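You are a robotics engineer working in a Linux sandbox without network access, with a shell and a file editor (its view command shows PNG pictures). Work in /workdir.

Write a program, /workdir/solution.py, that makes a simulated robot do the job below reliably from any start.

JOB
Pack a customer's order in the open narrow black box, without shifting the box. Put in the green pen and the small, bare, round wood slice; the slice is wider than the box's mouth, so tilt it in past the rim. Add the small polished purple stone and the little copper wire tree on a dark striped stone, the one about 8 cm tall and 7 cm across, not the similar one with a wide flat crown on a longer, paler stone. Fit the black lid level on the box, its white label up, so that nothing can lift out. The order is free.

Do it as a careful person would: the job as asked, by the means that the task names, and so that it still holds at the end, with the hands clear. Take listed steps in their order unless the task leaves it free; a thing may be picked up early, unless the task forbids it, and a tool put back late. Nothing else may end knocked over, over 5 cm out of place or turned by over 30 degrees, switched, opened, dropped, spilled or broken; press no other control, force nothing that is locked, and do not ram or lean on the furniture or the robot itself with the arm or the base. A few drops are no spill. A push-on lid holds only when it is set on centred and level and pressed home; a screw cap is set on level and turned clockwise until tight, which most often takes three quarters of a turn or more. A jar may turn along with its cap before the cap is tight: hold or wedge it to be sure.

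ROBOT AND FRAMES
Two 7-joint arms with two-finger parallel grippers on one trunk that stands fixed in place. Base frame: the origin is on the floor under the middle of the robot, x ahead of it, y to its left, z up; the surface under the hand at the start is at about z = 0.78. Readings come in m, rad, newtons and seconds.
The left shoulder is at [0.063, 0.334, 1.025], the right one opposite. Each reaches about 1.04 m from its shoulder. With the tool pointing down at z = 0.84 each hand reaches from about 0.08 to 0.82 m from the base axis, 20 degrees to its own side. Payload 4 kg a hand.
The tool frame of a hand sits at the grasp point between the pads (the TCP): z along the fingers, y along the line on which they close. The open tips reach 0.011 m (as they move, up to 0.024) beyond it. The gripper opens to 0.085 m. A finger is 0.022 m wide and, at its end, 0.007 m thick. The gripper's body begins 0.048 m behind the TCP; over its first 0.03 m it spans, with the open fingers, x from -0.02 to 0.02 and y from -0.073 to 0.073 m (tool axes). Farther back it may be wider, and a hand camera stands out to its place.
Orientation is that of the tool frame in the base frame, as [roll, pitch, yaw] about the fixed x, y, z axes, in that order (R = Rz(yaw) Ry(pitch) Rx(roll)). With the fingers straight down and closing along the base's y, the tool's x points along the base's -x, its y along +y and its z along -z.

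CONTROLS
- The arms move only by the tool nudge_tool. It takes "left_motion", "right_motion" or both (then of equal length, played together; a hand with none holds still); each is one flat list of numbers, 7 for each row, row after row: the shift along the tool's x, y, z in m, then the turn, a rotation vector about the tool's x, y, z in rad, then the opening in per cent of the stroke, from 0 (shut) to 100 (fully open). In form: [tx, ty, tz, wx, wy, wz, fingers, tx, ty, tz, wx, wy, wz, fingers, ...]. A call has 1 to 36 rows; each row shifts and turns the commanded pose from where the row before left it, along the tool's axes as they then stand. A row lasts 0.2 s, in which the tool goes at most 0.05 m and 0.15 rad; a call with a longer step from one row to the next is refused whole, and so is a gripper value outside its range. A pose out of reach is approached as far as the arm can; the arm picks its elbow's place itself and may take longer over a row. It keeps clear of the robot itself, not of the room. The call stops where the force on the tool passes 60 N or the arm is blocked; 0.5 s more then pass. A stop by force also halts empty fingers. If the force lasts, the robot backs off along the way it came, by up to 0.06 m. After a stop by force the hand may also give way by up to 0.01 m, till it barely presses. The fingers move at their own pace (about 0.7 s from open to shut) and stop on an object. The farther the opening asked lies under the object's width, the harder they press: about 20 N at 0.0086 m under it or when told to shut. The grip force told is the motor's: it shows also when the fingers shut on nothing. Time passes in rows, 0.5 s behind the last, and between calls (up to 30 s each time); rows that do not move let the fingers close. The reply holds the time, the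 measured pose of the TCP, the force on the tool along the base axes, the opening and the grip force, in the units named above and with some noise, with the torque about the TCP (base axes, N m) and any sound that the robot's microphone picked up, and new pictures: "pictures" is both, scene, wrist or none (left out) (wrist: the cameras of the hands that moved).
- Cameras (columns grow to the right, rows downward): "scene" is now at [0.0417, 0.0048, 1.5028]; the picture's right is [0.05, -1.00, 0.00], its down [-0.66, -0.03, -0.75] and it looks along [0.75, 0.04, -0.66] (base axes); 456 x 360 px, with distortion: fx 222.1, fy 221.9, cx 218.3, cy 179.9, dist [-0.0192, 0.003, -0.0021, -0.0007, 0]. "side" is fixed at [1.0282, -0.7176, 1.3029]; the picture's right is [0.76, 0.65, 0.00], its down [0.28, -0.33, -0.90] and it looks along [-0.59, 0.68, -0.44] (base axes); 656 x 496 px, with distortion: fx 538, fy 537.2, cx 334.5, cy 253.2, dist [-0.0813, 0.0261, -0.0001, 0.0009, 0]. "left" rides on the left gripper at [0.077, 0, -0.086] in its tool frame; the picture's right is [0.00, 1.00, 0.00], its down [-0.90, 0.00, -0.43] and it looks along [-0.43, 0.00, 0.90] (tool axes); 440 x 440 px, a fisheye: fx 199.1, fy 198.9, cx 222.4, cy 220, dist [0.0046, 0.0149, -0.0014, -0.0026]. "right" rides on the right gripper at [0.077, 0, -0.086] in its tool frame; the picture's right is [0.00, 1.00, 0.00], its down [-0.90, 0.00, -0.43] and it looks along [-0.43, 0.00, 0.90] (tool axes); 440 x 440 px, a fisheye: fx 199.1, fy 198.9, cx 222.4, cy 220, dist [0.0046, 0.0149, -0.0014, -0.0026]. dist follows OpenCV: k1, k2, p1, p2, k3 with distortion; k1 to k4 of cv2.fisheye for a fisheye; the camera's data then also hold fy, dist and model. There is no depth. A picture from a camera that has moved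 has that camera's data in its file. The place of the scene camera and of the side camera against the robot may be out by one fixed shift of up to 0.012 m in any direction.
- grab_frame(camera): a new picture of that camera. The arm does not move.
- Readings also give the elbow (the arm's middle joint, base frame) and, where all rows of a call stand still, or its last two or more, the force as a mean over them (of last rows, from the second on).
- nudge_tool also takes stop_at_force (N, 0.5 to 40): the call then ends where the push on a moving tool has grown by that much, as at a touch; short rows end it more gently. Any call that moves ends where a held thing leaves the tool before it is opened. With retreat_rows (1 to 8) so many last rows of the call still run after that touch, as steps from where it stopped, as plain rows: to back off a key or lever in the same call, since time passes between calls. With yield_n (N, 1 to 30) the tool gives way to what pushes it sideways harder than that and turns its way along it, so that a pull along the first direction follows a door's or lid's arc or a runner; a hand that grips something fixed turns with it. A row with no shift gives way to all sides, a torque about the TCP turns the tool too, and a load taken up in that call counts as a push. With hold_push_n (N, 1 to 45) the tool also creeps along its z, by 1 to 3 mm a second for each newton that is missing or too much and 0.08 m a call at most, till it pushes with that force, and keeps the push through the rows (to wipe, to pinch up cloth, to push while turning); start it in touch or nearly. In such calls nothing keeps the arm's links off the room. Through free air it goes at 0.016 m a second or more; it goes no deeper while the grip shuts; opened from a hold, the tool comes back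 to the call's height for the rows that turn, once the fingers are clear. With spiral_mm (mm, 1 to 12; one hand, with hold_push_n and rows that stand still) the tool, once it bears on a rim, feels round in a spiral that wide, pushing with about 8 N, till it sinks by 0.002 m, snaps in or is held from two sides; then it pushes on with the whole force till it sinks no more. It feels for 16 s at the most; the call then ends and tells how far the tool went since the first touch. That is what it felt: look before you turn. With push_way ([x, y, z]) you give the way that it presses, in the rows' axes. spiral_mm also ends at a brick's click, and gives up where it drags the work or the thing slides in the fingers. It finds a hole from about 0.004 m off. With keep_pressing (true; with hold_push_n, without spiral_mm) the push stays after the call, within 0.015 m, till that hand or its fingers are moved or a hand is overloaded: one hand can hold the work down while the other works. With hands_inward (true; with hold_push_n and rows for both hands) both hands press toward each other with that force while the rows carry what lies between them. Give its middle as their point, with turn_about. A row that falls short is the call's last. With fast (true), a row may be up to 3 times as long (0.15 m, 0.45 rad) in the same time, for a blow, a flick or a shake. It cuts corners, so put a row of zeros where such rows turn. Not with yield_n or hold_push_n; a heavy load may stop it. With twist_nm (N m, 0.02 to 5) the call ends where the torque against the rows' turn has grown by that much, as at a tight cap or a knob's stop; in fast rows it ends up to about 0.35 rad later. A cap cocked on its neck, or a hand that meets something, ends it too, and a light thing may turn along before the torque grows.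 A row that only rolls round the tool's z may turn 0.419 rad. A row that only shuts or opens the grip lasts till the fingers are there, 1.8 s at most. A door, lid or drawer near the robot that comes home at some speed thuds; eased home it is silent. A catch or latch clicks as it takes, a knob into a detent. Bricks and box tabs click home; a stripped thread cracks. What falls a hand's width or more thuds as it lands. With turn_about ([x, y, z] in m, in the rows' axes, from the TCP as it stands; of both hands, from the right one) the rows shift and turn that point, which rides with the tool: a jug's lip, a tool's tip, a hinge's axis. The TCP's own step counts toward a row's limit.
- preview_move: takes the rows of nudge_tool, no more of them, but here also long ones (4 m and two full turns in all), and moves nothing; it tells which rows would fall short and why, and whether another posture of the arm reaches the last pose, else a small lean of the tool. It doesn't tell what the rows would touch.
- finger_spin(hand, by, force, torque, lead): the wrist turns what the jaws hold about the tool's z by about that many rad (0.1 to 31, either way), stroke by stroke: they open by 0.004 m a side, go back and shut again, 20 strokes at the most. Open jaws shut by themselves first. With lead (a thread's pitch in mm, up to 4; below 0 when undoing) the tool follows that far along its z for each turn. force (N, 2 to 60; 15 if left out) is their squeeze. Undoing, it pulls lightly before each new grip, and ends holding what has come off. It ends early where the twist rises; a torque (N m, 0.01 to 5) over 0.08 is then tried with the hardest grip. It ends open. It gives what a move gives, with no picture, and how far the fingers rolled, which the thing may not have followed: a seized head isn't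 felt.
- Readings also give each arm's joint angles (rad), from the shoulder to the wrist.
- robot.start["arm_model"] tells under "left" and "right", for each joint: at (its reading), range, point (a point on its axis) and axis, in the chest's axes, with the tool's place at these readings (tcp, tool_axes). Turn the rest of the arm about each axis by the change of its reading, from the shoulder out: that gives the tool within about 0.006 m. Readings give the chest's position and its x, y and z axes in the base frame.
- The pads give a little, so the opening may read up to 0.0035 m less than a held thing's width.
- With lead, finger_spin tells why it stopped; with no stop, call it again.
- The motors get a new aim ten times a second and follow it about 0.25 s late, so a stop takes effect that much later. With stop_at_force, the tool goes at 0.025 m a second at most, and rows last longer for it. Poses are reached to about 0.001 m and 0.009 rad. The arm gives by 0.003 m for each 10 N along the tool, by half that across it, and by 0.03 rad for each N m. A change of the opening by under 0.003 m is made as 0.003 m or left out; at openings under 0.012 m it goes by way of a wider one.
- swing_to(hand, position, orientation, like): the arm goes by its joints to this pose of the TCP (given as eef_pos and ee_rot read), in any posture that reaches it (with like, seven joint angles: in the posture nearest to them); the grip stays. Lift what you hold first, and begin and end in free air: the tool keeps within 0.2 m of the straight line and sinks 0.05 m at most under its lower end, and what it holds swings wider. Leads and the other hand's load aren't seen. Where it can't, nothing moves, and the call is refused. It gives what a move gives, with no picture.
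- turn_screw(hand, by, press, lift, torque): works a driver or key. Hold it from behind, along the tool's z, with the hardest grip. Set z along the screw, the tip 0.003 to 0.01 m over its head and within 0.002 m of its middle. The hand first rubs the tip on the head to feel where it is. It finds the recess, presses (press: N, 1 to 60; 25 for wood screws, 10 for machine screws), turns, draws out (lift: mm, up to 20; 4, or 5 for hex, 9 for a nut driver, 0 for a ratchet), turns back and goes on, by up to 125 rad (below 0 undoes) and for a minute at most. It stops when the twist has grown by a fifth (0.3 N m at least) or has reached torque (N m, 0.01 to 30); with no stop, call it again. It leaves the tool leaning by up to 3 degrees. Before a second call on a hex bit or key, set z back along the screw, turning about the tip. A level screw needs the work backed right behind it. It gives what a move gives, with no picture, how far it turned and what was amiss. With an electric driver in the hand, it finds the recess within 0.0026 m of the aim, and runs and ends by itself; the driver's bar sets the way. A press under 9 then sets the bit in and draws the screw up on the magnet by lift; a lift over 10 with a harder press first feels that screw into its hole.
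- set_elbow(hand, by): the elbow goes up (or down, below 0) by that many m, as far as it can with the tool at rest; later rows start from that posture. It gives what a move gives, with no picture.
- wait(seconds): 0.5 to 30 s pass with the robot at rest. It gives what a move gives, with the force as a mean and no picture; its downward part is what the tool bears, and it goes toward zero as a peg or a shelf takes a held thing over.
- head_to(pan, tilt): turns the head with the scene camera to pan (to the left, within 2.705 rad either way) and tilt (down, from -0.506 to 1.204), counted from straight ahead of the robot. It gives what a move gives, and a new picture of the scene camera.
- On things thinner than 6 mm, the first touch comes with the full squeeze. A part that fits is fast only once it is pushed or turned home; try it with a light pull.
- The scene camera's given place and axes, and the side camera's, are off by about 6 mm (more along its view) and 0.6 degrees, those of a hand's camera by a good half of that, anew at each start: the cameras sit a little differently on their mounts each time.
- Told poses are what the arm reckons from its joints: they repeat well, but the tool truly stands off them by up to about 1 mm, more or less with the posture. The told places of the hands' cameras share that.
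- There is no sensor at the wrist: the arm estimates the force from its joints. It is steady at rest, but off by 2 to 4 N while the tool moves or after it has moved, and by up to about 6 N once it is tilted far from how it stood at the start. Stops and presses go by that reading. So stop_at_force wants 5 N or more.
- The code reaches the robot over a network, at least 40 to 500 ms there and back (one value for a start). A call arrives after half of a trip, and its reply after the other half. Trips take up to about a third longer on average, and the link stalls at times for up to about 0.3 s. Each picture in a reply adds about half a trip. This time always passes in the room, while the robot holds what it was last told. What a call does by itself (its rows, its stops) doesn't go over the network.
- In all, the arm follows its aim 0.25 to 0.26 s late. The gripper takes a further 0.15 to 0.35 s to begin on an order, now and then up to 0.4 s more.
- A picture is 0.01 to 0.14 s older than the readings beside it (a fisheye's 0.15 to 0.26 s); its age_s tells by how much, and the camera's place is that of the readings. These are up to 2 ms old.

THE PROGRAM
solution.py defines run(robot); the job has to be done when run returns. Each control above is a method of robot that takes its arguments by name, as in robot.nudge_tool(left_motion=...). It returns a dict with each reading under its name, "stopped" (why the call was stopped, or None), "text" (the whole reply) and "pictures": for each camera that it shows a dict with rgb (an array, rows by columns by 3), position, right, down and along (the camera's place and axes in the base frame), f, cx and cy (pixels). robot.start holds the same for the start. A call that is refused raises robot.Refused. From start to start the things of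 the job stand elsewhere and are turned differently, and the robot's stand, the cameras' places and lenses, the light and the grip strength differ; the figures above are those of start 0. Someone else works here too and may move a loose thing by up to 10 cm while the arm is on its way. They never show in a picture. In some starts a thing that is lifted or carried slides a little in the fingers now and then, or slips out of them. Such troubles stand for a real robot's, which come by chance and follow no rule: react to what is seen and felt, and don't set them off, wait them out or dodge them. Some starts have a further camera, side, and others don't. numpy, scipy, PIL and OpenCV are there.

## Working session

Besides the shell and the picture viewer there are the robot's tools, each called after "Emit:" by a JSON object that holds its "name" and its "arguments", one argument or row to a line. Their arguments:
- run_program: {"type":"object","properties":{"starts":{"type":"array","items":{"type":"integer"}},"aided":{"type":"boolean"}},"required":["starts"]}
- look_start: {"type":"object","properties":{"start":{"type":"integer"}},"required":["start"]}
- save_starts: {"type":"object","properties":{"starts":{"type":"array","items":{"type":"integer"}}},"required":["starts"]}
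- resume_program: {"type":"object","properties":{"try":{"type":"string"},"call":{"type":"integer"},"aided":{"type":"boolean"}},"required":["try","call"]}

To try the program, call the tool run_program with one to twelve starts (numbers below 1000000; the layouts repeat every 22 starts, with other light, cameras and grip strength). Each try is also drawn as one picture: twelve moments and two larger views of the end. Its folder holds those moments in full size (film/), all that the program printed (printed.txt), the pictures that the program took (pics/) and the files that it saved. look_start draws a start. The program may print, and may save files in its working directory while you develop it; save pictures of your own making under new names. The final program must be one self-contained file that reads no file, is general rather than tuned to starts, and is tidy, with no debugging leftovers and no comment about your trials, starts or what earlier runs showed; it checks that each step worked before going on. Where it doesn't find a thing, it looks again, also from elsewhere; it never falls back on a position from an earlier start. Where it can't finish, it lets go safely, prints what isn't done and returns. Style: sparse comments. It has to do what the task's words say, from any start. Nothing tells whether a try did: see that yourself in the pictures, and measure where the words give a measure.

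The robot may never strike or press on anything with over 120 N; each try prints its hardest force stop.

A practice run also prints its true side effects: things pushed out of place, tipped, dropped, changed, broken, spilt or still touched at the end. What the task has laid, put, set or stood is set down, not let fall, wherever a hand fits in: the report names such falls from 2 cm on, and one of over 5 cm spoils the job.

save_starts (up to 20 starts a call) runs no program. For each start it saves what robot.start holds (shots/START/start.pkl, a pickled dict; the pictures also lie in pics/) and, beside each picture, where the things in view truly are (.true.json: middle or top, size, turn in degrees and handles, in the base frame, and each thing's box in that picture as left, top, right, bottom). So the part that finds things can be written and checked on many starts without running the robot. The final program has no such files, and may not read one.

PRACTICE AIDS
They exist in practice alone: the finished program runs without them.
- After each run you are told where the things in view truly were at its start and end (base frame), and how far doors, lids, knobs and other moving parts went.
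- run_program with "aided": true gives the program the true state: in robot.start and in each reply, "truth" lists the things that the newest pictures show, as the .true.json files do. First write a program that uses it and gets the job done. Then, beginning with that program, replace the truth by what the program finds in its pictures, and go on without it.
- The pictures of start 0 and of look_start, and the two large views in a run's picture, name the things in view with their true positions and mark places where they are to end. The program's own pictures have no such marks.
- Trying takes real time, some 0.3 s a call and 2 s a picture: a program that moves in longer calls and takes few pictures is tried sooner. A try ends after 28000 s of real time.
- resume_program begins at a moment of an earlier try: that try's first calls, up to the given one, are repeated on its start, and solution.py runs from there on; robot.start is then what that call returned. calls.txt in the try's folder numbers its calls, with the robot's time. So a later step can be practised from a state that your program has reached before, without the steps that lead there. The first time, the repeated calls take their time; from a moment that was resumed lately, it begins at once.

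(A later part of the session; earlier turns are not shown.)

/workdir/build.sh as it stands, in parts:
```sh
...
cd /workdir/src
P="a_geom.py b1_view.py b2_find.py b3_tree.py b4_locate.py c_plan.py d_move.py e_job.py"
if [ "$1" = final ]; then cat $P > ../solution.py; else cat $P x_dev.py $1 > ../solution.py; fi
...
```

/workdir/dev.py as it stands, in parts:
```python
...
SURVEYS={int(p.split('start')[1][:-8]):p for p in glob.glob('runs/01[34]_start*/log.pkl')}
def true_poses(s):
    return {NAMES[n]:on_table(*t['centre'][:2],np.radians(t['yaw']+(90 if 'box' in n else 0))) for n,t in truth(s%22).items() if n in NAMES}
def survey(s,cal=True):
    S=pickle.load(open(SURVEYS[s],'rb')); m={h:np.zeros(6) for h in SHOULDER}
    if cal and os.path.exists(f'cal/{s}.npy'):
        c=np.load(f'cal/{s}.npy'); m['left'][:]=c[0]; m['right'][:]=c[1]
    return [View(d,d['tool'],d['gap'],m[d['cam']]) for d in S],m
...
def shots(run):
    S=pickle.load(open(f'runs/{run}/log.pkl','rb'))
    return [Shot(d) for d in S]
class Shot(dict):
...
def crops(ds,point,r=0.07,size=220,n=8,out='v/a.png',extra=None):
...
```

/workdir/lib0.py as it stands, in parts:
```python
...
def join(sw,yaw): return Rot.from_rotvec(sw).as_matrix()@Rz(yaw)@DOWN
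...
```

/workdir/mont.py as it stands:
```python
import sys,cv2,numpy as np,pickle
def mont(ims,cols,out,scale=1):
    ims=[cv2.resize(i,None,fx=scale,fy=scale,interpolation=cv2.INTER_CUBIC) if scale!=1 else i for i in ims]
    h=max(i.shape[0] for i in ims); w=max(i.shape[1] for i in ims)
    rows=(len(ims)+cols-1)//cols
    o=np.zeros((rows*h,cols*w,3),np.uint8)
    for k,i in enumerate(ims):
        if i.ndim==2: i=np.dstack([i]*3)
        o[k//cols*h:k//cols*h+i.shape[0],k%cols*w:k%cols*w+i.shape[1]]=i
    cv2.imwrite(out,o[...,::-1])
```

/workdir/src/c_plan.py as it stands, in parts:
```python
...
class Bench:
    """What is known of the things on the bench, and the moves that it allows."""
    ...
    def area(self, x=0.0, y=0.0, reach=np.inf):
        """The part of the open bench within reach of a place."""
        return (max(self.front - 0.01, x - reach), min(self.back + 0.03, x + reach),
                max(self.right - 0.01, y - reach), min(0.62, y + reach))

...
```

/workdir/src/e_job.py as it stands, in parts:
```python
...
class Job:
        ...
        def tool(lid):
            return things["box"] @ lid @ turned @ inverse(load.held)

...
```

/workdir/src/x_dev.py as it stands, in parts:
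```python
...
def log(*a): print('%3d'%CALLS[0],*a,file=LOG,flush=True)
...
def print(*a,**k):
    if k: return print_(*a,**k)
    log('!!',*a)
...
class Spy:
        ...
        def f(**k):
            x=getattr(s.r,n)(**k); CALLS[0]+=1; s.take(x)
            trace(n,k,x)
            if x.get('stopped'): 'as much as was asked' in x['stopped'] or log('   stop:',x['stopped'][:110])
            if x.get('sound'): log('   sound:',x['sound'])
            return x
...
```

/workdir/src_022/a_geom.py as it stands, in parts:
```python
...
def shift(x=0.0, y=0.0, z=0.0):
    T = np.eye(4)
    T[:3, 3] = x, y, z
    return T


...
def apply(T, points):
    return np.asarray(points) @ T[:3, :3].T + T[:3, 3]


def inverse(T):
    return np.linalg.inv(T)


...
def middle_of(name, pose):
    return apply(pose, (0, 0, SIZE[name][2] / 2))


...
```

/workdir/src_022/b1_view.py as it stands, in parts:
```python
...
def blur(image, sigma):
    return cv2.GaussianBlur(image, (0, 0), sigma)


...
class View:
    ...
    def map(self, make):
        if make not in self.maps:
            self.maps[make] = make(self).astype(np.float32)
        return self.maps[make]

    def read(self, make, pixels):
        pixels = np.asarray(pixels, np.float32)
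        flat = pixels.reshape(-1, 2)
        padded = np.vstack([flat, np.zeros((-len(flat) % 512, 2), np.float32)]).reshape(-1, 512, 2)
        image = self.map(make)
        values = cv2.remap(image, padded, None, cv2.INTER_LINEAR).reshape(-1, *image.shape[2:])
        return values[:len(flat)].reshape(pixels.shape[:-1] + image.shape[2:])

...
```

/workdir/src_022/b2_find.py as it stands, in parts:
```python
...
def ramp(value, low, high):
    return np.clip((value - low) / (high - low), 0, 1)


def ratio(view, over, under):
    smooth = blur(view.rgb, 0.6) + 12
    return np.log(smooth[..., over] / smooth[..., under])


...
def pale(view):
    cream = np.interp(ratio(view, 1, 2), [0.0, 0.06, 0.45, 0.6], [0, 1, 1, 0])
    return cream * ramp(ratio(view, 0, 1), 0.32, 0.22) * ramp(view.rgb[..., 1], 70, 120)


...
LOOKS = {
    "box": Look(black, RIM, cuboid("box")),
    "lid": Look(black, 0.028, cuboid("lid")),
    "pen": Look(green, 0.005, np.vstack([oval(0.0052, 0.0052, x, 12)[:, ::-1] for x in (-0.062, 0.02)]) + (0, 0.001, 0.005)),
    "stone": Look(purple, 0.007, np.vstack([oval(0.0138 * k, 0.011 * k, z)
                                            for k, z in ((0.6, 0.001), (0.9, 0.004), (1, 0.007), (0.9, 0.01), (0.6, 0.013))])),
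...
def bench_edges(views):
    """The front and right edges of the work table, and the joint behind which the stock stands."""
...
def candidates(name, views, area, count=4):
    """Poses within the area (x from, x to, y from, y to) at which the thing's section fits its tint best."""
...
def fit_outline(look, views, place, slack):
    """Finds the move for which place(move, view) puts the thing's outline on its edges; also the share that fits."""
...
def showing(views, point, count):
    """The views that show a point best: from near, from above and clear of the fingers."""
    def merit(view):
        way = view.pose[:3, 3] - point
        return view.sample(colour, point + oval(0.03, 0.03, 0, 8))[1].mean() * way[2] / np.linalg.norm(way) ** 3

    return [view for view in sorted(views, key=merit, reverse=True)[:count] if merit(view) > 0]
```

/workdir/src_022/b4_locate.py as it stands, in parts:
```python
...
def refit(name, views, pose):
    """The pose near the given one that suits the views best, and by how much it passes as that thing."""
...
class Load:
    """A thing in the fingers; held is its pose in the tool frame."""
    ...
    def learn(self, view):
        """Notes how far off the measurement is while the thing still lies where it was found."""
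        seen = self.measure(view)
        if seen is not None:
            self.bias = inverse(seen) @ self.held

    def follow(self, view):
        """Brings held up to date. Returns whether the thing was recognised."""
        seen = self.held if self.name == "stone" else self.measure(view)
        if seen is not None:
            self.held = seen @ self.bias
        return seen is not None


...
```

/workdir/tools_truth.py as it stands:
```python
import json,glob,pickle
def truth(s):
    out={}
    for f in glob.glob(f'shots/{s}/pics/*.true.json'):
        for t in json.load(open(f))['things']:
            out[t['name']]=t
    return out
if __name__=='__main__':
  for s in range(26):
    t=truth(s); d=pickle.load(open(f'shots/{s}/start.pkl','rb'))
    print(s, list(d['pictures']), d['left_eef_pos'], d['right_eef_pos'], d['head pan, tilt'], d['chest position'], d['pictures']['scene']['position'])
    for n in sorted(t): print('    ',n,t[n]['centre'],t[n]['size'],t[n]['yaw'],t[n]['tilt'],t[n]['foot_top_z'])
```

View /workdir/v/a.png

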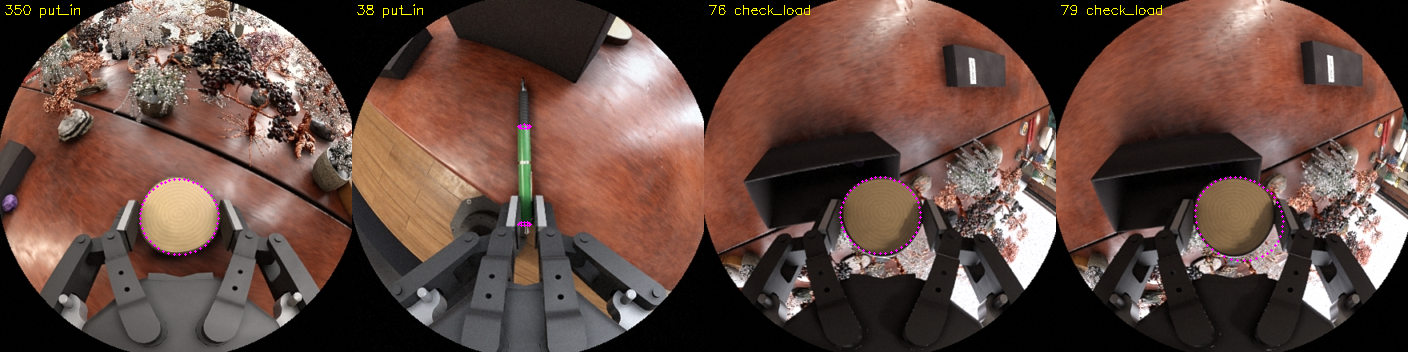

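```bash
cd /workdir && cat > t35.py <<'EOF'
from dev import *
C=[]
for d in sorted(glob.glob('runs/02[023]_start*')):
    S=shots(d[5:]); ref=None
    for s in S:
        if s['load']!='slice': continue
        if s['by'] in('pick','put_in'): ref=s
        elif s['by']=='check_load' and ref is not None and 'slice' in s['truth']:
            C.append((d[5:],ref,s)); ref=None
pickle.dump([(n,dict(a),dict(b)) for n,a,b in C],open('slice_cases.pkl','wb')); print(len(C))
EOF
python3 t35.py; cat > t36.py <<'EOF'
from dev import *
C=[(n,Shot(a),Shot(b)) for n,a,b in pickle.load(open('slice_cases.pkl','rb'))]
def smoothwood(view):
    b=np.log(view.rgb.sum(2)+60); r=blur(np.sqrt(abs(b-blur(b,1.5))),1.0)**2
    return view.map(dim_wood)*ramp(view.rgb[...,1],25,50)
old=LOOKS['slice']
_fit=fit; Q=[0]
def fit(*a):
    m,q=_fit(*a); Q.append(q); return m,q
R={}
for nm,t in (('pale',pale),('dim',dim_wood),('dim2',smoothwood)):
    LOOKS['slice']=old._replace(tint=t)
    for n,a,b in C:
        l=Load('slice',a['held']); l.learn(a['view']); Q[:]=[0]; ok=l.follow(b['view']); t_=b['truth']['slice']
        e=(middle_of('slice',l.held)-apply(inverse(b['tool']),t_['centre']))*1000
        R.setdefault((n,b['call']),[]).append('%s q%.2f n%2d %-13s %3.0f°'%('+' if ok else '-',max(Q),len(Q)-1,np.round(e).astype(int).tolist(),np.degrees(np.arccos((b['tool']@l.held)[2,2]))-t_['tilt']))
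for k,v in R.items(): print('%-12s %3d'%k,' | '.join(v))
EOF
python3 t36.py
```

```text
37
020_start0    91 + q0.00 n 0 [2, 1, -4]      0° | + q0.00 n 0 [4, 2, -4]     -3° | + q0.00 n 0 [4, 2, -4]     -2°
020_start1    89 + q0.00 n 0 [2, 0, -1]     -3° | + q0.00 n 0 [0, 0, 5]      -3° | + q0.00 n 0 [2, 0, 2]      -3°
020_start2    89 + q0.00 n 0 [-1, -1, -2]   -0° | + q0.00 n 0 [6, -1, -6]    20° | + q0.00 n 0 [4, 0, -3]     15°
020_start2   137 + q0.00 n 0 [0, 0, -2]      0° | + q0.00 n 0 [6, 0, -8]    -21° | + q0.00 n 0 [5, 0, -4]     13°
020_start2   185 + q0.00 n 0 [-1, -1, -2]    0° | + q0.00 n 0 [5, -1, -7]   -22° | + q0.00 n 0 [5, -1, -4]    16°
020_start2   231 + q0.00 n 0 [1, 0, -3]      6° | + q0.00 n 0 [5, 0, -5]     12° | + q0.00 n 0 [2, 0, -2]     -0°
020_start2   281 + q0.00 n 0 [1, 0, -4]     -1° | + q0.00 n 0 [2, 0, -3]      6° | + q0.00 n 0 [3, 0, -2]      6°
020_start2   329 + q0.00 n 0 [0, 0, -2]      6° | + q0.00 n 0 [6, 0, -5]     18° | + q0.00 n 0 [1, 1, -2]     -0°
020_start2   378 + q0.00 n 0 [-2, -1, -2]   -0° | + q0.00 n 0 [3, 0, -3]     12° | + q0.00 n 0 [2, 0, -4]    -12°
020_start3    77 + q0.00 n 0 [3, 1, -3]      5° | + q0.00 n 0 [1, 1, 0]      -1° | + q0.00 n 0 [2, 1, -2]      2°
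020_start5    75 + q0.00 n 0 [3, 1, -3]     -1° | + q0.00 n 0 [1, 2, 0]      -2° | + q0.00 n 0 [1, 1, 0]      -2°
020_start6    83 + q0.00 n 0 [0, -1, -2]     6° | + q0.00 n 0 [4, -1, -4]     0° | + q0.00 n 0 [1, -2, -2]    -6°
020_start6   132 + q0.00 n 0 [-2, 1, 1]      0° | + q0.00 n 0 [-1, 1, -1]     0° | + q0.00 n 0 [-1, 1, -1]     0°
020_start6   180 + q0.00 n 0 [2, -1, 0]      3° | + q0.00 n 0 [2, -1, -1]    -0° | + q0.00 n 0 [3, 0, -2]      7°
020_start6   228 + q0.00 n 0 [-1, 1, 1]     -2° | + q0.00 n 0 [0, 1, -1]     -2° | + q0.00 n 0 [0, 1, -2]     -0°
020_start6   276 + q0.00 n 0 [1, -1, 3]     -2° | + q0.00 n 0 [3, 0, 0]      -2° | + q0.00 n 0 [2, -1, 1]      1°
020_start6   324 + q0.00 n 0 [-2, 0, 2]     -1° | + q0.00 n 0 [-2, 1, 0]     -0° | + q0.00 n 0 [-1, 1, -1]     1°
020_start6   372 + q0.00 n 0 [0, -3, 4]      8° | + q0.00 n 0 [2, 0, 0]      -1° | + q0.00 n 0 [2, 0, -1]      2°
020_start6   420 + q0.00 n 0 [-2, 1, 1]     -1° | + q0.00 n 0 [1, 1, -3]      5° | + q0.00 n 0 [3, 1, -5]     12°
022_start0    91 + q0.00 n 0 [3, 0, -5]      1° | - q0.00 n 0 [2, 0, -3]      3° | + q0.00 n 0 [3, 0, -1]     -3°
022_start1   353 + q0.00 n 0 [-1, 0, 1]     -7° | + q0.00 n 0 [-1, 1, 5]      5° | + q0.00 n 0 [2, 0, 0]      -2°
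022_start10   98 + q0.00 n 0 [2, 1, -6]      2° | + q0.00 n 0 [-1, -1, -2]  -10° | + q0.00 n 0 [-2, -1, -1]  -12°
022_start11   93 + q0.00 n 0 [3, 1, 0]       9° | + q0.00 n 0 [-1, 1, 3]    -18° | + q0.00 n 0 [-1, 2, 3]    -16°
022_start14  116 + q0.00 n 0 [-1, 0, -1]    -5° | + q0.00 n 0 [1, 0, -4]     -0° | + q0.00 n 0 [0, 0, -3]     -6°
022_start2    89 + q0.00 n 0 [0, 0, -1]      0° | + q0.00 n 0 [6, 0, -5]     13° | + q0.00 n 0 [5, 0, -5]      7°
022_start2   145 + q0.00 n 0 [-1, 0, -1]    -0° | + q0.00 n 0 [4, 0, -3]     12° | + q0.00 n 0 [4, 0, -3]      6°
022_start3   200 + q0.00 n 0 [1, 0, -2]     -0° | + q0.00 n 0 [-1, 0, 0]     -6° | + q0.00 n 0 [-2, -1, 1]   -19°
022_start6   118 + q0.00 n 0 [2, -2, -7]    -9° | + q0.00 n 0 [2, -1, -2]    -4° | + q0.00 n 0 [1, -1, -2]    -0°
022_start6   164 + q0.00 n 0 [3, 0, 0]       3° | + q0.00 n 0 [3, 0, -1]     -2° | + q0.00 n 0 [6, 1, -3]      7°
022_start7    77 + q0.00 n 0 [4, -3, -9]   -13° | + q0.00 n 0 [1, -2, 0]     -6° | + q0.00 n 0 [2, -2, -1]    -1°
022_start8   114 + q0.00 n 0 [2, -1, -6]    -0° | + q0.00 n 0 [0, -1, 0]      0° | + q0.00 n 0 [-1, -1, -2]    7°
023_start1   353 + q0.00 n 0 [2, 1, -3]     -5° | + q0.00 n 0 [1, 1, 0]      -1° | + q0.00 n 0 [3, 1, -3]      4°
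023_start11   76 + q0.00 n 0 [9, 6, -14]     4° | + q0.00 n 0 [0, 1, -1]    -11° | + q0.00 n 0 [0, 2, -1]    -13°
023_start14   79 + q0.00 n 0 [2, -1, -1]     2° | + q0.00 n 0 [2, -1, 1]      0° | + q0.00 n 0 [3, 0, 0]       9°
023_start3    78 + q0.00 n 0 [3, 0, -2]      6° | + q0.00 n 0 [1, 1, 0]       0° | + q0.00 n 0 [2, 2, -1]      2°
023_start7    77 + q0.00 n 0 [2, -2, -6]    -1° | + q0.00 n 0 [1, -2, 0]     -7° | + q0.00 n 0 [2, -1, -2]    -1°
023_start8    73 + q0.00 n 0 [-1, 0, -1]    -0° | + q0.00 n 0 [1, 0, -1]     -0° | + q0.00 n 0 [2, 0, -3]     -0°
```

```bash
cd /workdir && grep -h "inhand" runs/02[023]_start*/log.txt | grep TRUE | sed -E 's/.*inhand (\w+) (\w)\w+ q (\S+) gap \S+ slid (\[.*\]) (\S+) TRUE slide (.*)/\1 \6 <- \4 \5 q\3 \2/' | awk '{s=$0; gsub(/[\[\],]/," ",s); split(s,a," "); split(a[6],t,"/"); d=t[1]-t[2]; if (a[1]!="lid" && (a[2]*a[2]+a[3]*a[3]+a[4]*a[4]>12 || d*d>16)) print}' | sort; echo; grep -h "inhand" runs/02[023]_start*/log.txt | awk '{print $3}' | sort | uniq -c; grep -h "inhand lid" runs/023_start*/log.txt | cut -c1-140
```

```text
pen [1, -1, 0] tilt 31/26 <- [-1, 0, 2] 1° q0.84 T
pen [1, 2, -1] tilt 122/26 <- [-1, 1, 5] 8° q0.86 T
slice [-1, 0, -5] tilt 65/62 <- [1, 0, -6] 0° q0.71 T
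slice [-2, 0, 3] tilt 59/62 <- [1, 0, -2] 5° q0.70 T
slice [-2, 1, -3] tilt 62/62 <- [-1, 0, 0] 2° q0.27 T
slice [-4, 0, 4] tilt 61/61 <- [-4, 0, 3] 6° q0.72 T
stone [3, 0, -2] tilt 17/20 <- [0, 0, 0] 0° q0.57 T
tree [-2, 0, 0] tilt 2/7 <- [2, -1, -3] 9° q0.86 T
tree [-3, -1, 2] tilt 5/7 <- [-3, -5, -1] 5° q0.81 T

    195 lid
     22 pen
     40 slice
     20 stone
     30 tree
174   inhand lid True q 0.89 gap 0.0744 slid [-1, -1, 0] 0° TRUE slide [-1, 0, 0] tilt 0/0
176   inhand lid True q 0.87 gap 0.0748 slid [-1, -1, -2] 0° TRUE slide [-1, -1, 0] tilt 0/0
129   inhand lid True q 0.71 gap 0.0744 slid [0, 1, 0] 0° TRUE slide [-1, 0, 1] tilt 1/0
131   inhand lid True q 0.71 gap 0.0749 slid [0, 1, -1] 0° TRUE slide [-1, 0, 0] tilt 0/0
135   inhand lid True q 0.87 gap 0.0739 slid [-1, 0, 0] 0° TRUE slide [0, 0, 0] tilt 0/0
137   inhand lid True q 0.88 gap 0.0752 slid [0, -1, -2] 0° TRUE slide [0, 0, -1] tilt 0/0
132   inhand lid True q 0.79 gap 0.0739 slid [0, 0, 5] 1° TRUE slide [-2, 0, 4] tilt 1/0
134   inhand lid True q 0.82 gap 0.0748 slid [0, -1, 3] 1° TRUE slide [-2, 0, 4] tilt 0/0
```

```bash
cd /workdir && cat > t36.py <<'EOF'
from dev import *
C=[(n,Shot(a),Shot(b)) for n,a,b in pickle.load(open('slice_cases.pkl','rb'))]
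def dim2(view): return view.map(dim_wood)*ramp(view.rgb[...,1],25,50)
def pale2(view):
    cream = np.interp(ratio(view, 1, 2), [0.04, 0.12, 0.5, 0.65], [0, 1, 1, 0])
    return cream * ramp(ratio(view, 0, 1), 0.32, 0.22) * ramp(view.rgb[..., 1], 35, 65)
old=LOOKS['slice']
def meas(v,held,tint,slack):
    m,q=fit_outline(old._replace(tint=tint),[v],lambda m,v:v.tool@shift(*m[:3])@held,np.array(slack)); return shift(*m[:3])@held,q
for nm,t in (('pale',pale),('dim2',dim2),('pale2',pale2)):
  for slack in ((0.002,0.0005,0.001),(0.0003,0.0005,0.0005),(0.0001,0.0005,0.0003)):
   for learn in (0,1):
    E=[];Q=[]
    for n,a,b in C:
        h=a['held']; s0,q0=meas(a['view'],h,t,slack) if learn else (h,1); s1,q=meas(b['view'],s0,t,slack); H=s1@inverse(s0)@h
        E.append((middle_of('slice',H)-apply(inverse(b['tool']),b['truth']['slice']['centre']))*1000); Q.append(q)
    E=np.array(E); print(nm,slack,learn,'mean',np.round(E.mean(0),1),'sd',np.round(E.std(0),1),'max',np.round(abs(E).max(0),1),'q',np.round(np.sort(Q)[[0,1,2,18]],2))
E=np.array([(middle_of('slice',a['held'])-apply(inverse(b['tool']),b['truth']['slice']['centre']))*1000 for n,a,b in C]);print('none',np.round(E.mean(0),1),np.round(E.std(0),1),np.round(abs(E).max(0),1))
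EOF
python3 t36.py
```

```text
pale (0.002, 0.0005, 0.001) 0 mean [ 1.   0.8 -1.6] sd [1.6 1.  2.2] max [3.6 3.6 6. ] q [0.33 0.43 0.49 0.67]
pale (0.002, 0.0005, 0.001) 1 mean [ 0.3 -0.  -1.3] sd [1.5 0.9 2.1] max [3.2 2.7 6. ] q [0.36 0.45 0.52 0.7 ]
pale (0.0003, 0.0005, 0.0005) 0 mean [ 0.4  0.8 -0.9] sd [1.1 1.  1.6] max [3.1 3.2 4. ] q [0.34 0.44 0.46 0.72]
pale (0.0003, 0.0005, 0.0005) 1 mean [ 0.3 -0.1 -1.3] sd [1.1 1.1 1.6] max [2.9 3.1 4.1] q [0.36 0.44 0.48 0.71]
pale (0.0001, 0.0005, 0.0003) 0 mean [ 0.3  0.8 -0.8] sd [1.2 0.9 1.7] max [3.2 2.4 4. ] q [0.37 0.42 0.5  0.72]
pale (0.0001, 0.0005, 0.0003) 1 mean [ 0.2 -0.  -1.2] sd [1.2 1.  1.8] max [3.  3.4 4. ] q [0.41 0.43 0.5  0.72]
dim2 (0.002, 0.0005, 0.001) 0 mean [ 1.8  1.  -2.1] sd [1.2 1.  1.4] max [4.4 2.5 6. ] q [0.42 0.54 0.61 0.71]
dim2 (0.002, 0.0005, 0.001) 1 mean [ 1.6  0.1 -1.7] sd [1.2 0.9 1.4] max [3.9 2.5 5.9] q [0.38 0.55 0.6  0.71]
dim2 (0.0003, 0.0005, 0.0005) 0 mean [ 1.1  1.  -1.3] sd [1.  1.  1.8] max [4.6 2.9 6.6] q [0.29 0.43 0.6  0.69]
dim2 (0.0003, 0.0005, 0.0005) 1 mean [ 1.1  0.  -1.2] sd [1.  1.  1.4] max [4.6 2.8 4.1] q [0.25 0.43 0.58 0.71]
dim2 (0.0001, 0.0005, 0.0003) 0 mean [ 0.8  1.  -1. ] sd [1.  1.  1.8] max [3.8 2.8 6.6] q [0.28 0.32 0.58 0.7 ]
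dim2 (0.0001, 0.0005, 0.0003) 1 mean [ 0.7 -0.  -0.8] sd [1.1 1.  1.9] max [3.8 2.9 7.8] q [0.29 0.36 0.5  0.69]
pale2 (0.002, 0.0005, 0.001) 0 mean [ 1.5  0.9 -1.8] sd [1.1 0.8 1.4] max [4.  2.6 5.1] q [0.59 0.62 0.65 0.73]
pale2 (0.002, 0.0005, 0.001) 1 mean [ 1.5 -0.  -2. ] sd [1.2 1.  1.7] max [3.8 3.2 5.2] q [0.61 0.64 0.65 0.72]
pale2 (0.0003, 0.0005, 0.0005) 0 mean [ 0.9  0.9 -1.1] sd [0.8 0.9 1.3] max [3.  2.5 4.1] q [0.54 0.57 0.57 0.74]
pale2 (0.0003, 0.0005, 0.0005) 1 mean [ 0.8 -0.  -1.2] sd [0.9 1.  1.3] max [2.6 2.9 4.1] q [0.56 0.6  0.6  0.73]
pale2 (0.0001, 0.0005, 0.0003) 0 mean [ 0.7  0.9 -0.9] sd [1.1 0.9 1.6] max [3.8 2.5 6.9] q [0.52 0.56 0.59 0.73]
pale2 (0.0001, 0.0005, 0.0003) 1 mean [ 0.6  0.  -1. ] sd [1.  1.  1.3] max [2.6 2.8 4. ] q [0.57 0.58 0.6  0.73]
none [ 0.4 -0.2 -0.2] [1.1 0.7 1.9] [3.8 2.  5.1]
```

```bash
cd /workdir && cat > t37.py <<'EOF'
from dev import *
def pale2(view):
    cream = np.interp(ratio(view, 1, 2), [0.0, 0.06, 0.5, 0.65], [0, 1, 1, 0])
    return cream * ramp(ratio(view, 0, 1), 0.32, 0.22) * ramp(view.rgb[..., 1], 35, 65)
def pale3(view):
    cream = np.interp(ratio(view, 1, 2), [0.04, 0.12, 0.5, 0.65], [0, 1, 1, 0])
    return cream * ramp(ratio(view, 0, 1), 0.32, 0.22) * ramp(view.rgb[..., 1], 35, 65)
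old=LOOKS['slice']; R={t.__name__:[] for t in (pale,pale2,pale3)}
for s in sorted(SURVEYS):
    V,m=survey(s); b=Bench(*bench_edges(V)); T=true_poses(s)['slice']
    for t in (pale,pale2,pale3):
        LOOKS['slice']=old._replace(tint=t); F=[refit('slice',V,g) for g in candidates('slice',V,b.area())]
        d=[np.linalg.norm((f[0]-T)[:2,3]) for f in F]
        R[t.__name__].append((min(d)*1000,max([f[1] for f,e in zip(F,d) if e<0.01],default=-1),max([f[1] for f,e in zip(F,d) if e>=0.01],default=-1)))
for k,v in R.items(): v=np.array(v); print(k,len(v),'err',v[:,0].mean().round(2),v[:,0].max().round(2),'true margin',np.sort(v[:,1])[:4].round(2),'false',np.sort(v[:,2])[-4:].round(2))
EOF
python3 t37.py
```

```text
pale 12 err 1.58 3.5 true margin [0.24 0.25 0.3  0.34] false [0.13 0.14 0.14 0.18]
pale2 12 err 1.57 3.46 true margin [0.23 0.26 0.31 0.33] false [0.11 0.13 0.14 0.14]
pale3 12 err 1.58 3.51 true margin [0.25 0.32 0.36 0.37] false [0.11 0.11 0.18 0.2 ]
```

```bash
cd /workdir && python3 - <<'EOF'
def sub(f,a,b):
    s=open('src/'+f).read(); assert s.count(a)==1,(f,a,s.count(a)); open('src/'+f,'w').write(s.replace(a,b))
sub('b2_find.py','''[0.0, 0.06, 0.45, 0.6], [0, 1, 1, 0])
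    return cream * ramp(ratio(view, 0, 1), 0.32, 0.22) * ramp(view.rgb[..., 1], 70, 120)''','''[0.04, 0.12, 0.5, 0.65], [0, 1, 1, 0])
    return cream * ramp(ratio(view, 0, 1), 0.32, 0.22) * ramp(view.rgb[..., 1], 35, 65)''')
EOF
cat > t37.py <<'EOF'
from dev import *
ims=[]
for s in sorted(SURVEYS):
    V,m=survey(s); b=Bench(*bench_edges(V)); TT=true_poses(s)
    for n in ('slice','stone','pen','lid','box'):
      for g in candidates(n,V,b.area()):
        P,mg=refit(n,V,g); d=np.linalg.norm((P-TT[n])[:2,3])
        if d>0.012 and mg>-0.03:
            print(s,n,np.round(P[:2,3],3),'d %.3f'%d,'%.2f'%mg,b.front,b.back)
            ims+=crops([dict(view=v,call=s) for v in showing(V,P[:3,3],1)],P[:3,3],r=0.08,size=200,extra=lambda d:[(apply(P,LOOKS[n].corners),(255,0,255))])
mont(ims,6,'v/a.png')
EOF
python3 t37.py
```

```text
0 slice [0.756 0.555] d 0.927 0.06 0.38000000000000017 0.7160000000000004Traceback (most recent call last):
  File "/workdir/t37.py", line 10, in <module>
    ims+=crops([dict(view=v,call=s) for v in showing(V,P[:3,3],1)],P[:3,3],r=0.08,size=200,extra=lambda d:[(apply(P,LOOKS[n].corners),(255,0,255))])
         ~~~~~^^^^^^^^^^^^^^^^^^^^^^^^^^^^^^^^^^^^^^^^^^^^^^^^^^^^^^^^^^^^^^^^^^^^^^^^^^^^^^^^^^^^^^^^^^^^^^^^^^^^^^^^^^^^^^^^^^^^^^^^^^^^^^^^^^^^^^
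  File "/workdir/dev.py", line 37, in crops
    im=cv2.warpAffine(d['rgb'],np.array([[k,0,size/2-k*c[0]],[0,k,size/2-k*c[1]]]),(size,size),flags=cv2.INTER_CUBIC)
                      ~^^^^^^^
KeyError: 'rgb'
```

View /workdir/v/a.png

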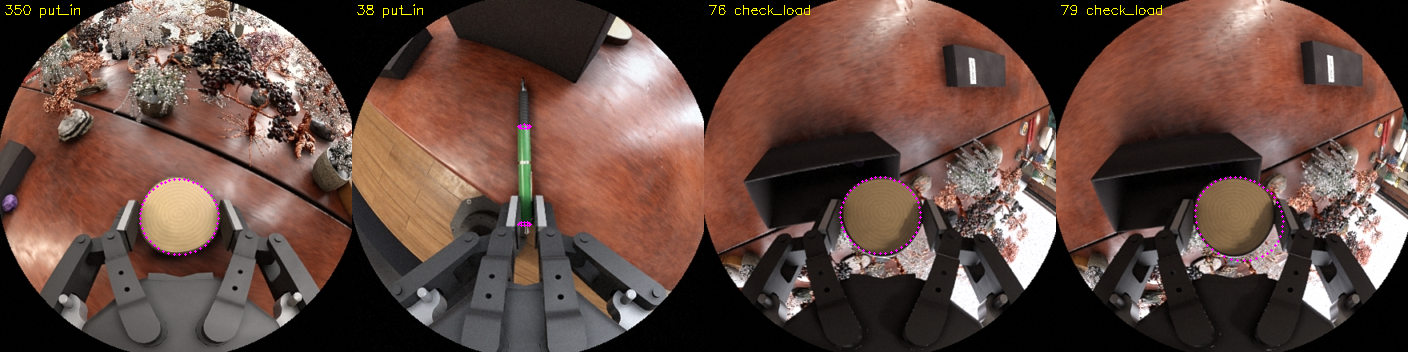

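```bash
cd /workdir && sed -i "s/dict(view=v,call=s)/dict(view=v,call=s,rgb=v.picture['rgb'])/" t37.py && python3 t37.py
```

```text
0 slice [0.756 0.555] d 0.927 0.06 0.38000000000000017 0.7160000000000004
0 pen [ 0.554 -0.207] d 0.041 -0.02 0.38000000000000017 0.7160000000000004
0 pen [ 0.5   -0.184] d 0.016 0.01 0.38000000000000017 0.7160000000000004
0 box [ 0.564 -0.009] d 0.016 0.02 0.38000000000000017 0.7160000000000004
0 box [ 0.558 -0.043] d 0.018 -0.01 0.38000000000000017 0.7160000000000004
1 slice [0.755 0.604] d 0.744 0.20 0.3820000000000002 0.7160000000000004
2 slice [0.754 0.602] d 0.636 0.09 0.3820000000000002 0.7160000000000004
2 pen [ 0.396 -0.049] d 0.044 0.22 0.3820000000000002 0.7160000000000004
2 lid [0.461 0.238] d 0.016 -0.01 0.3820000000000002 0.7160000000000004
3 pen [ 0.497 -0.007] d 0.040 0.01 0.4320000000000002 0.7680000000000005
3 box [0.561 0.1  ] d 0.015 -0.03 0.4320000000000002 0.7680000000000005
5 pen [ 0.62 -0.29] d 0.042 -0.02 0.4300000000000002 0.7660000000000005
5 pen [ 0.604 -0.236] d 0.015 0.00 0.4300000000000002 0.7660000000000005
6 slice [0.751 0.096] d 0.500 0.00 0.38000000000000017 0.7140000000000004
6 slice [0.753 0.554] d 0.951 0.09 0.38000000000000017 0.7140000000000004
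7 slice [0.757 0.603] d 0.908 0.11 0.38000000000000017 0.7160000000000004
7 pen [0.465 0.12 ] d 0.043 -0.02 0.38000000000000017 0.7160000000000004
9 slice [0.756 0.604] d 0.859 0.11 0.38000000000000017 0.7160000000000004
10 slice [0.755 0.605] d 0.760 0.18 0.38000000000000017 0.7160000000000004
10 pen [ 0.533 -0.322] d 0.043 -0.01 0.38000000000000017 0.7160000000000004
10 pen [ 0.576 -0.286] d 0.013 -0.01 0.38000000000000017 0.7160000000000004
11 pen [ 0.589 -0.239] d 0.041 0.03 0.38000000000000017 0.7160000000000004
11 pen [ 0.633 -0.191] d 0.024 -0.02 0.38000000000000017 0.7160000000000004
```

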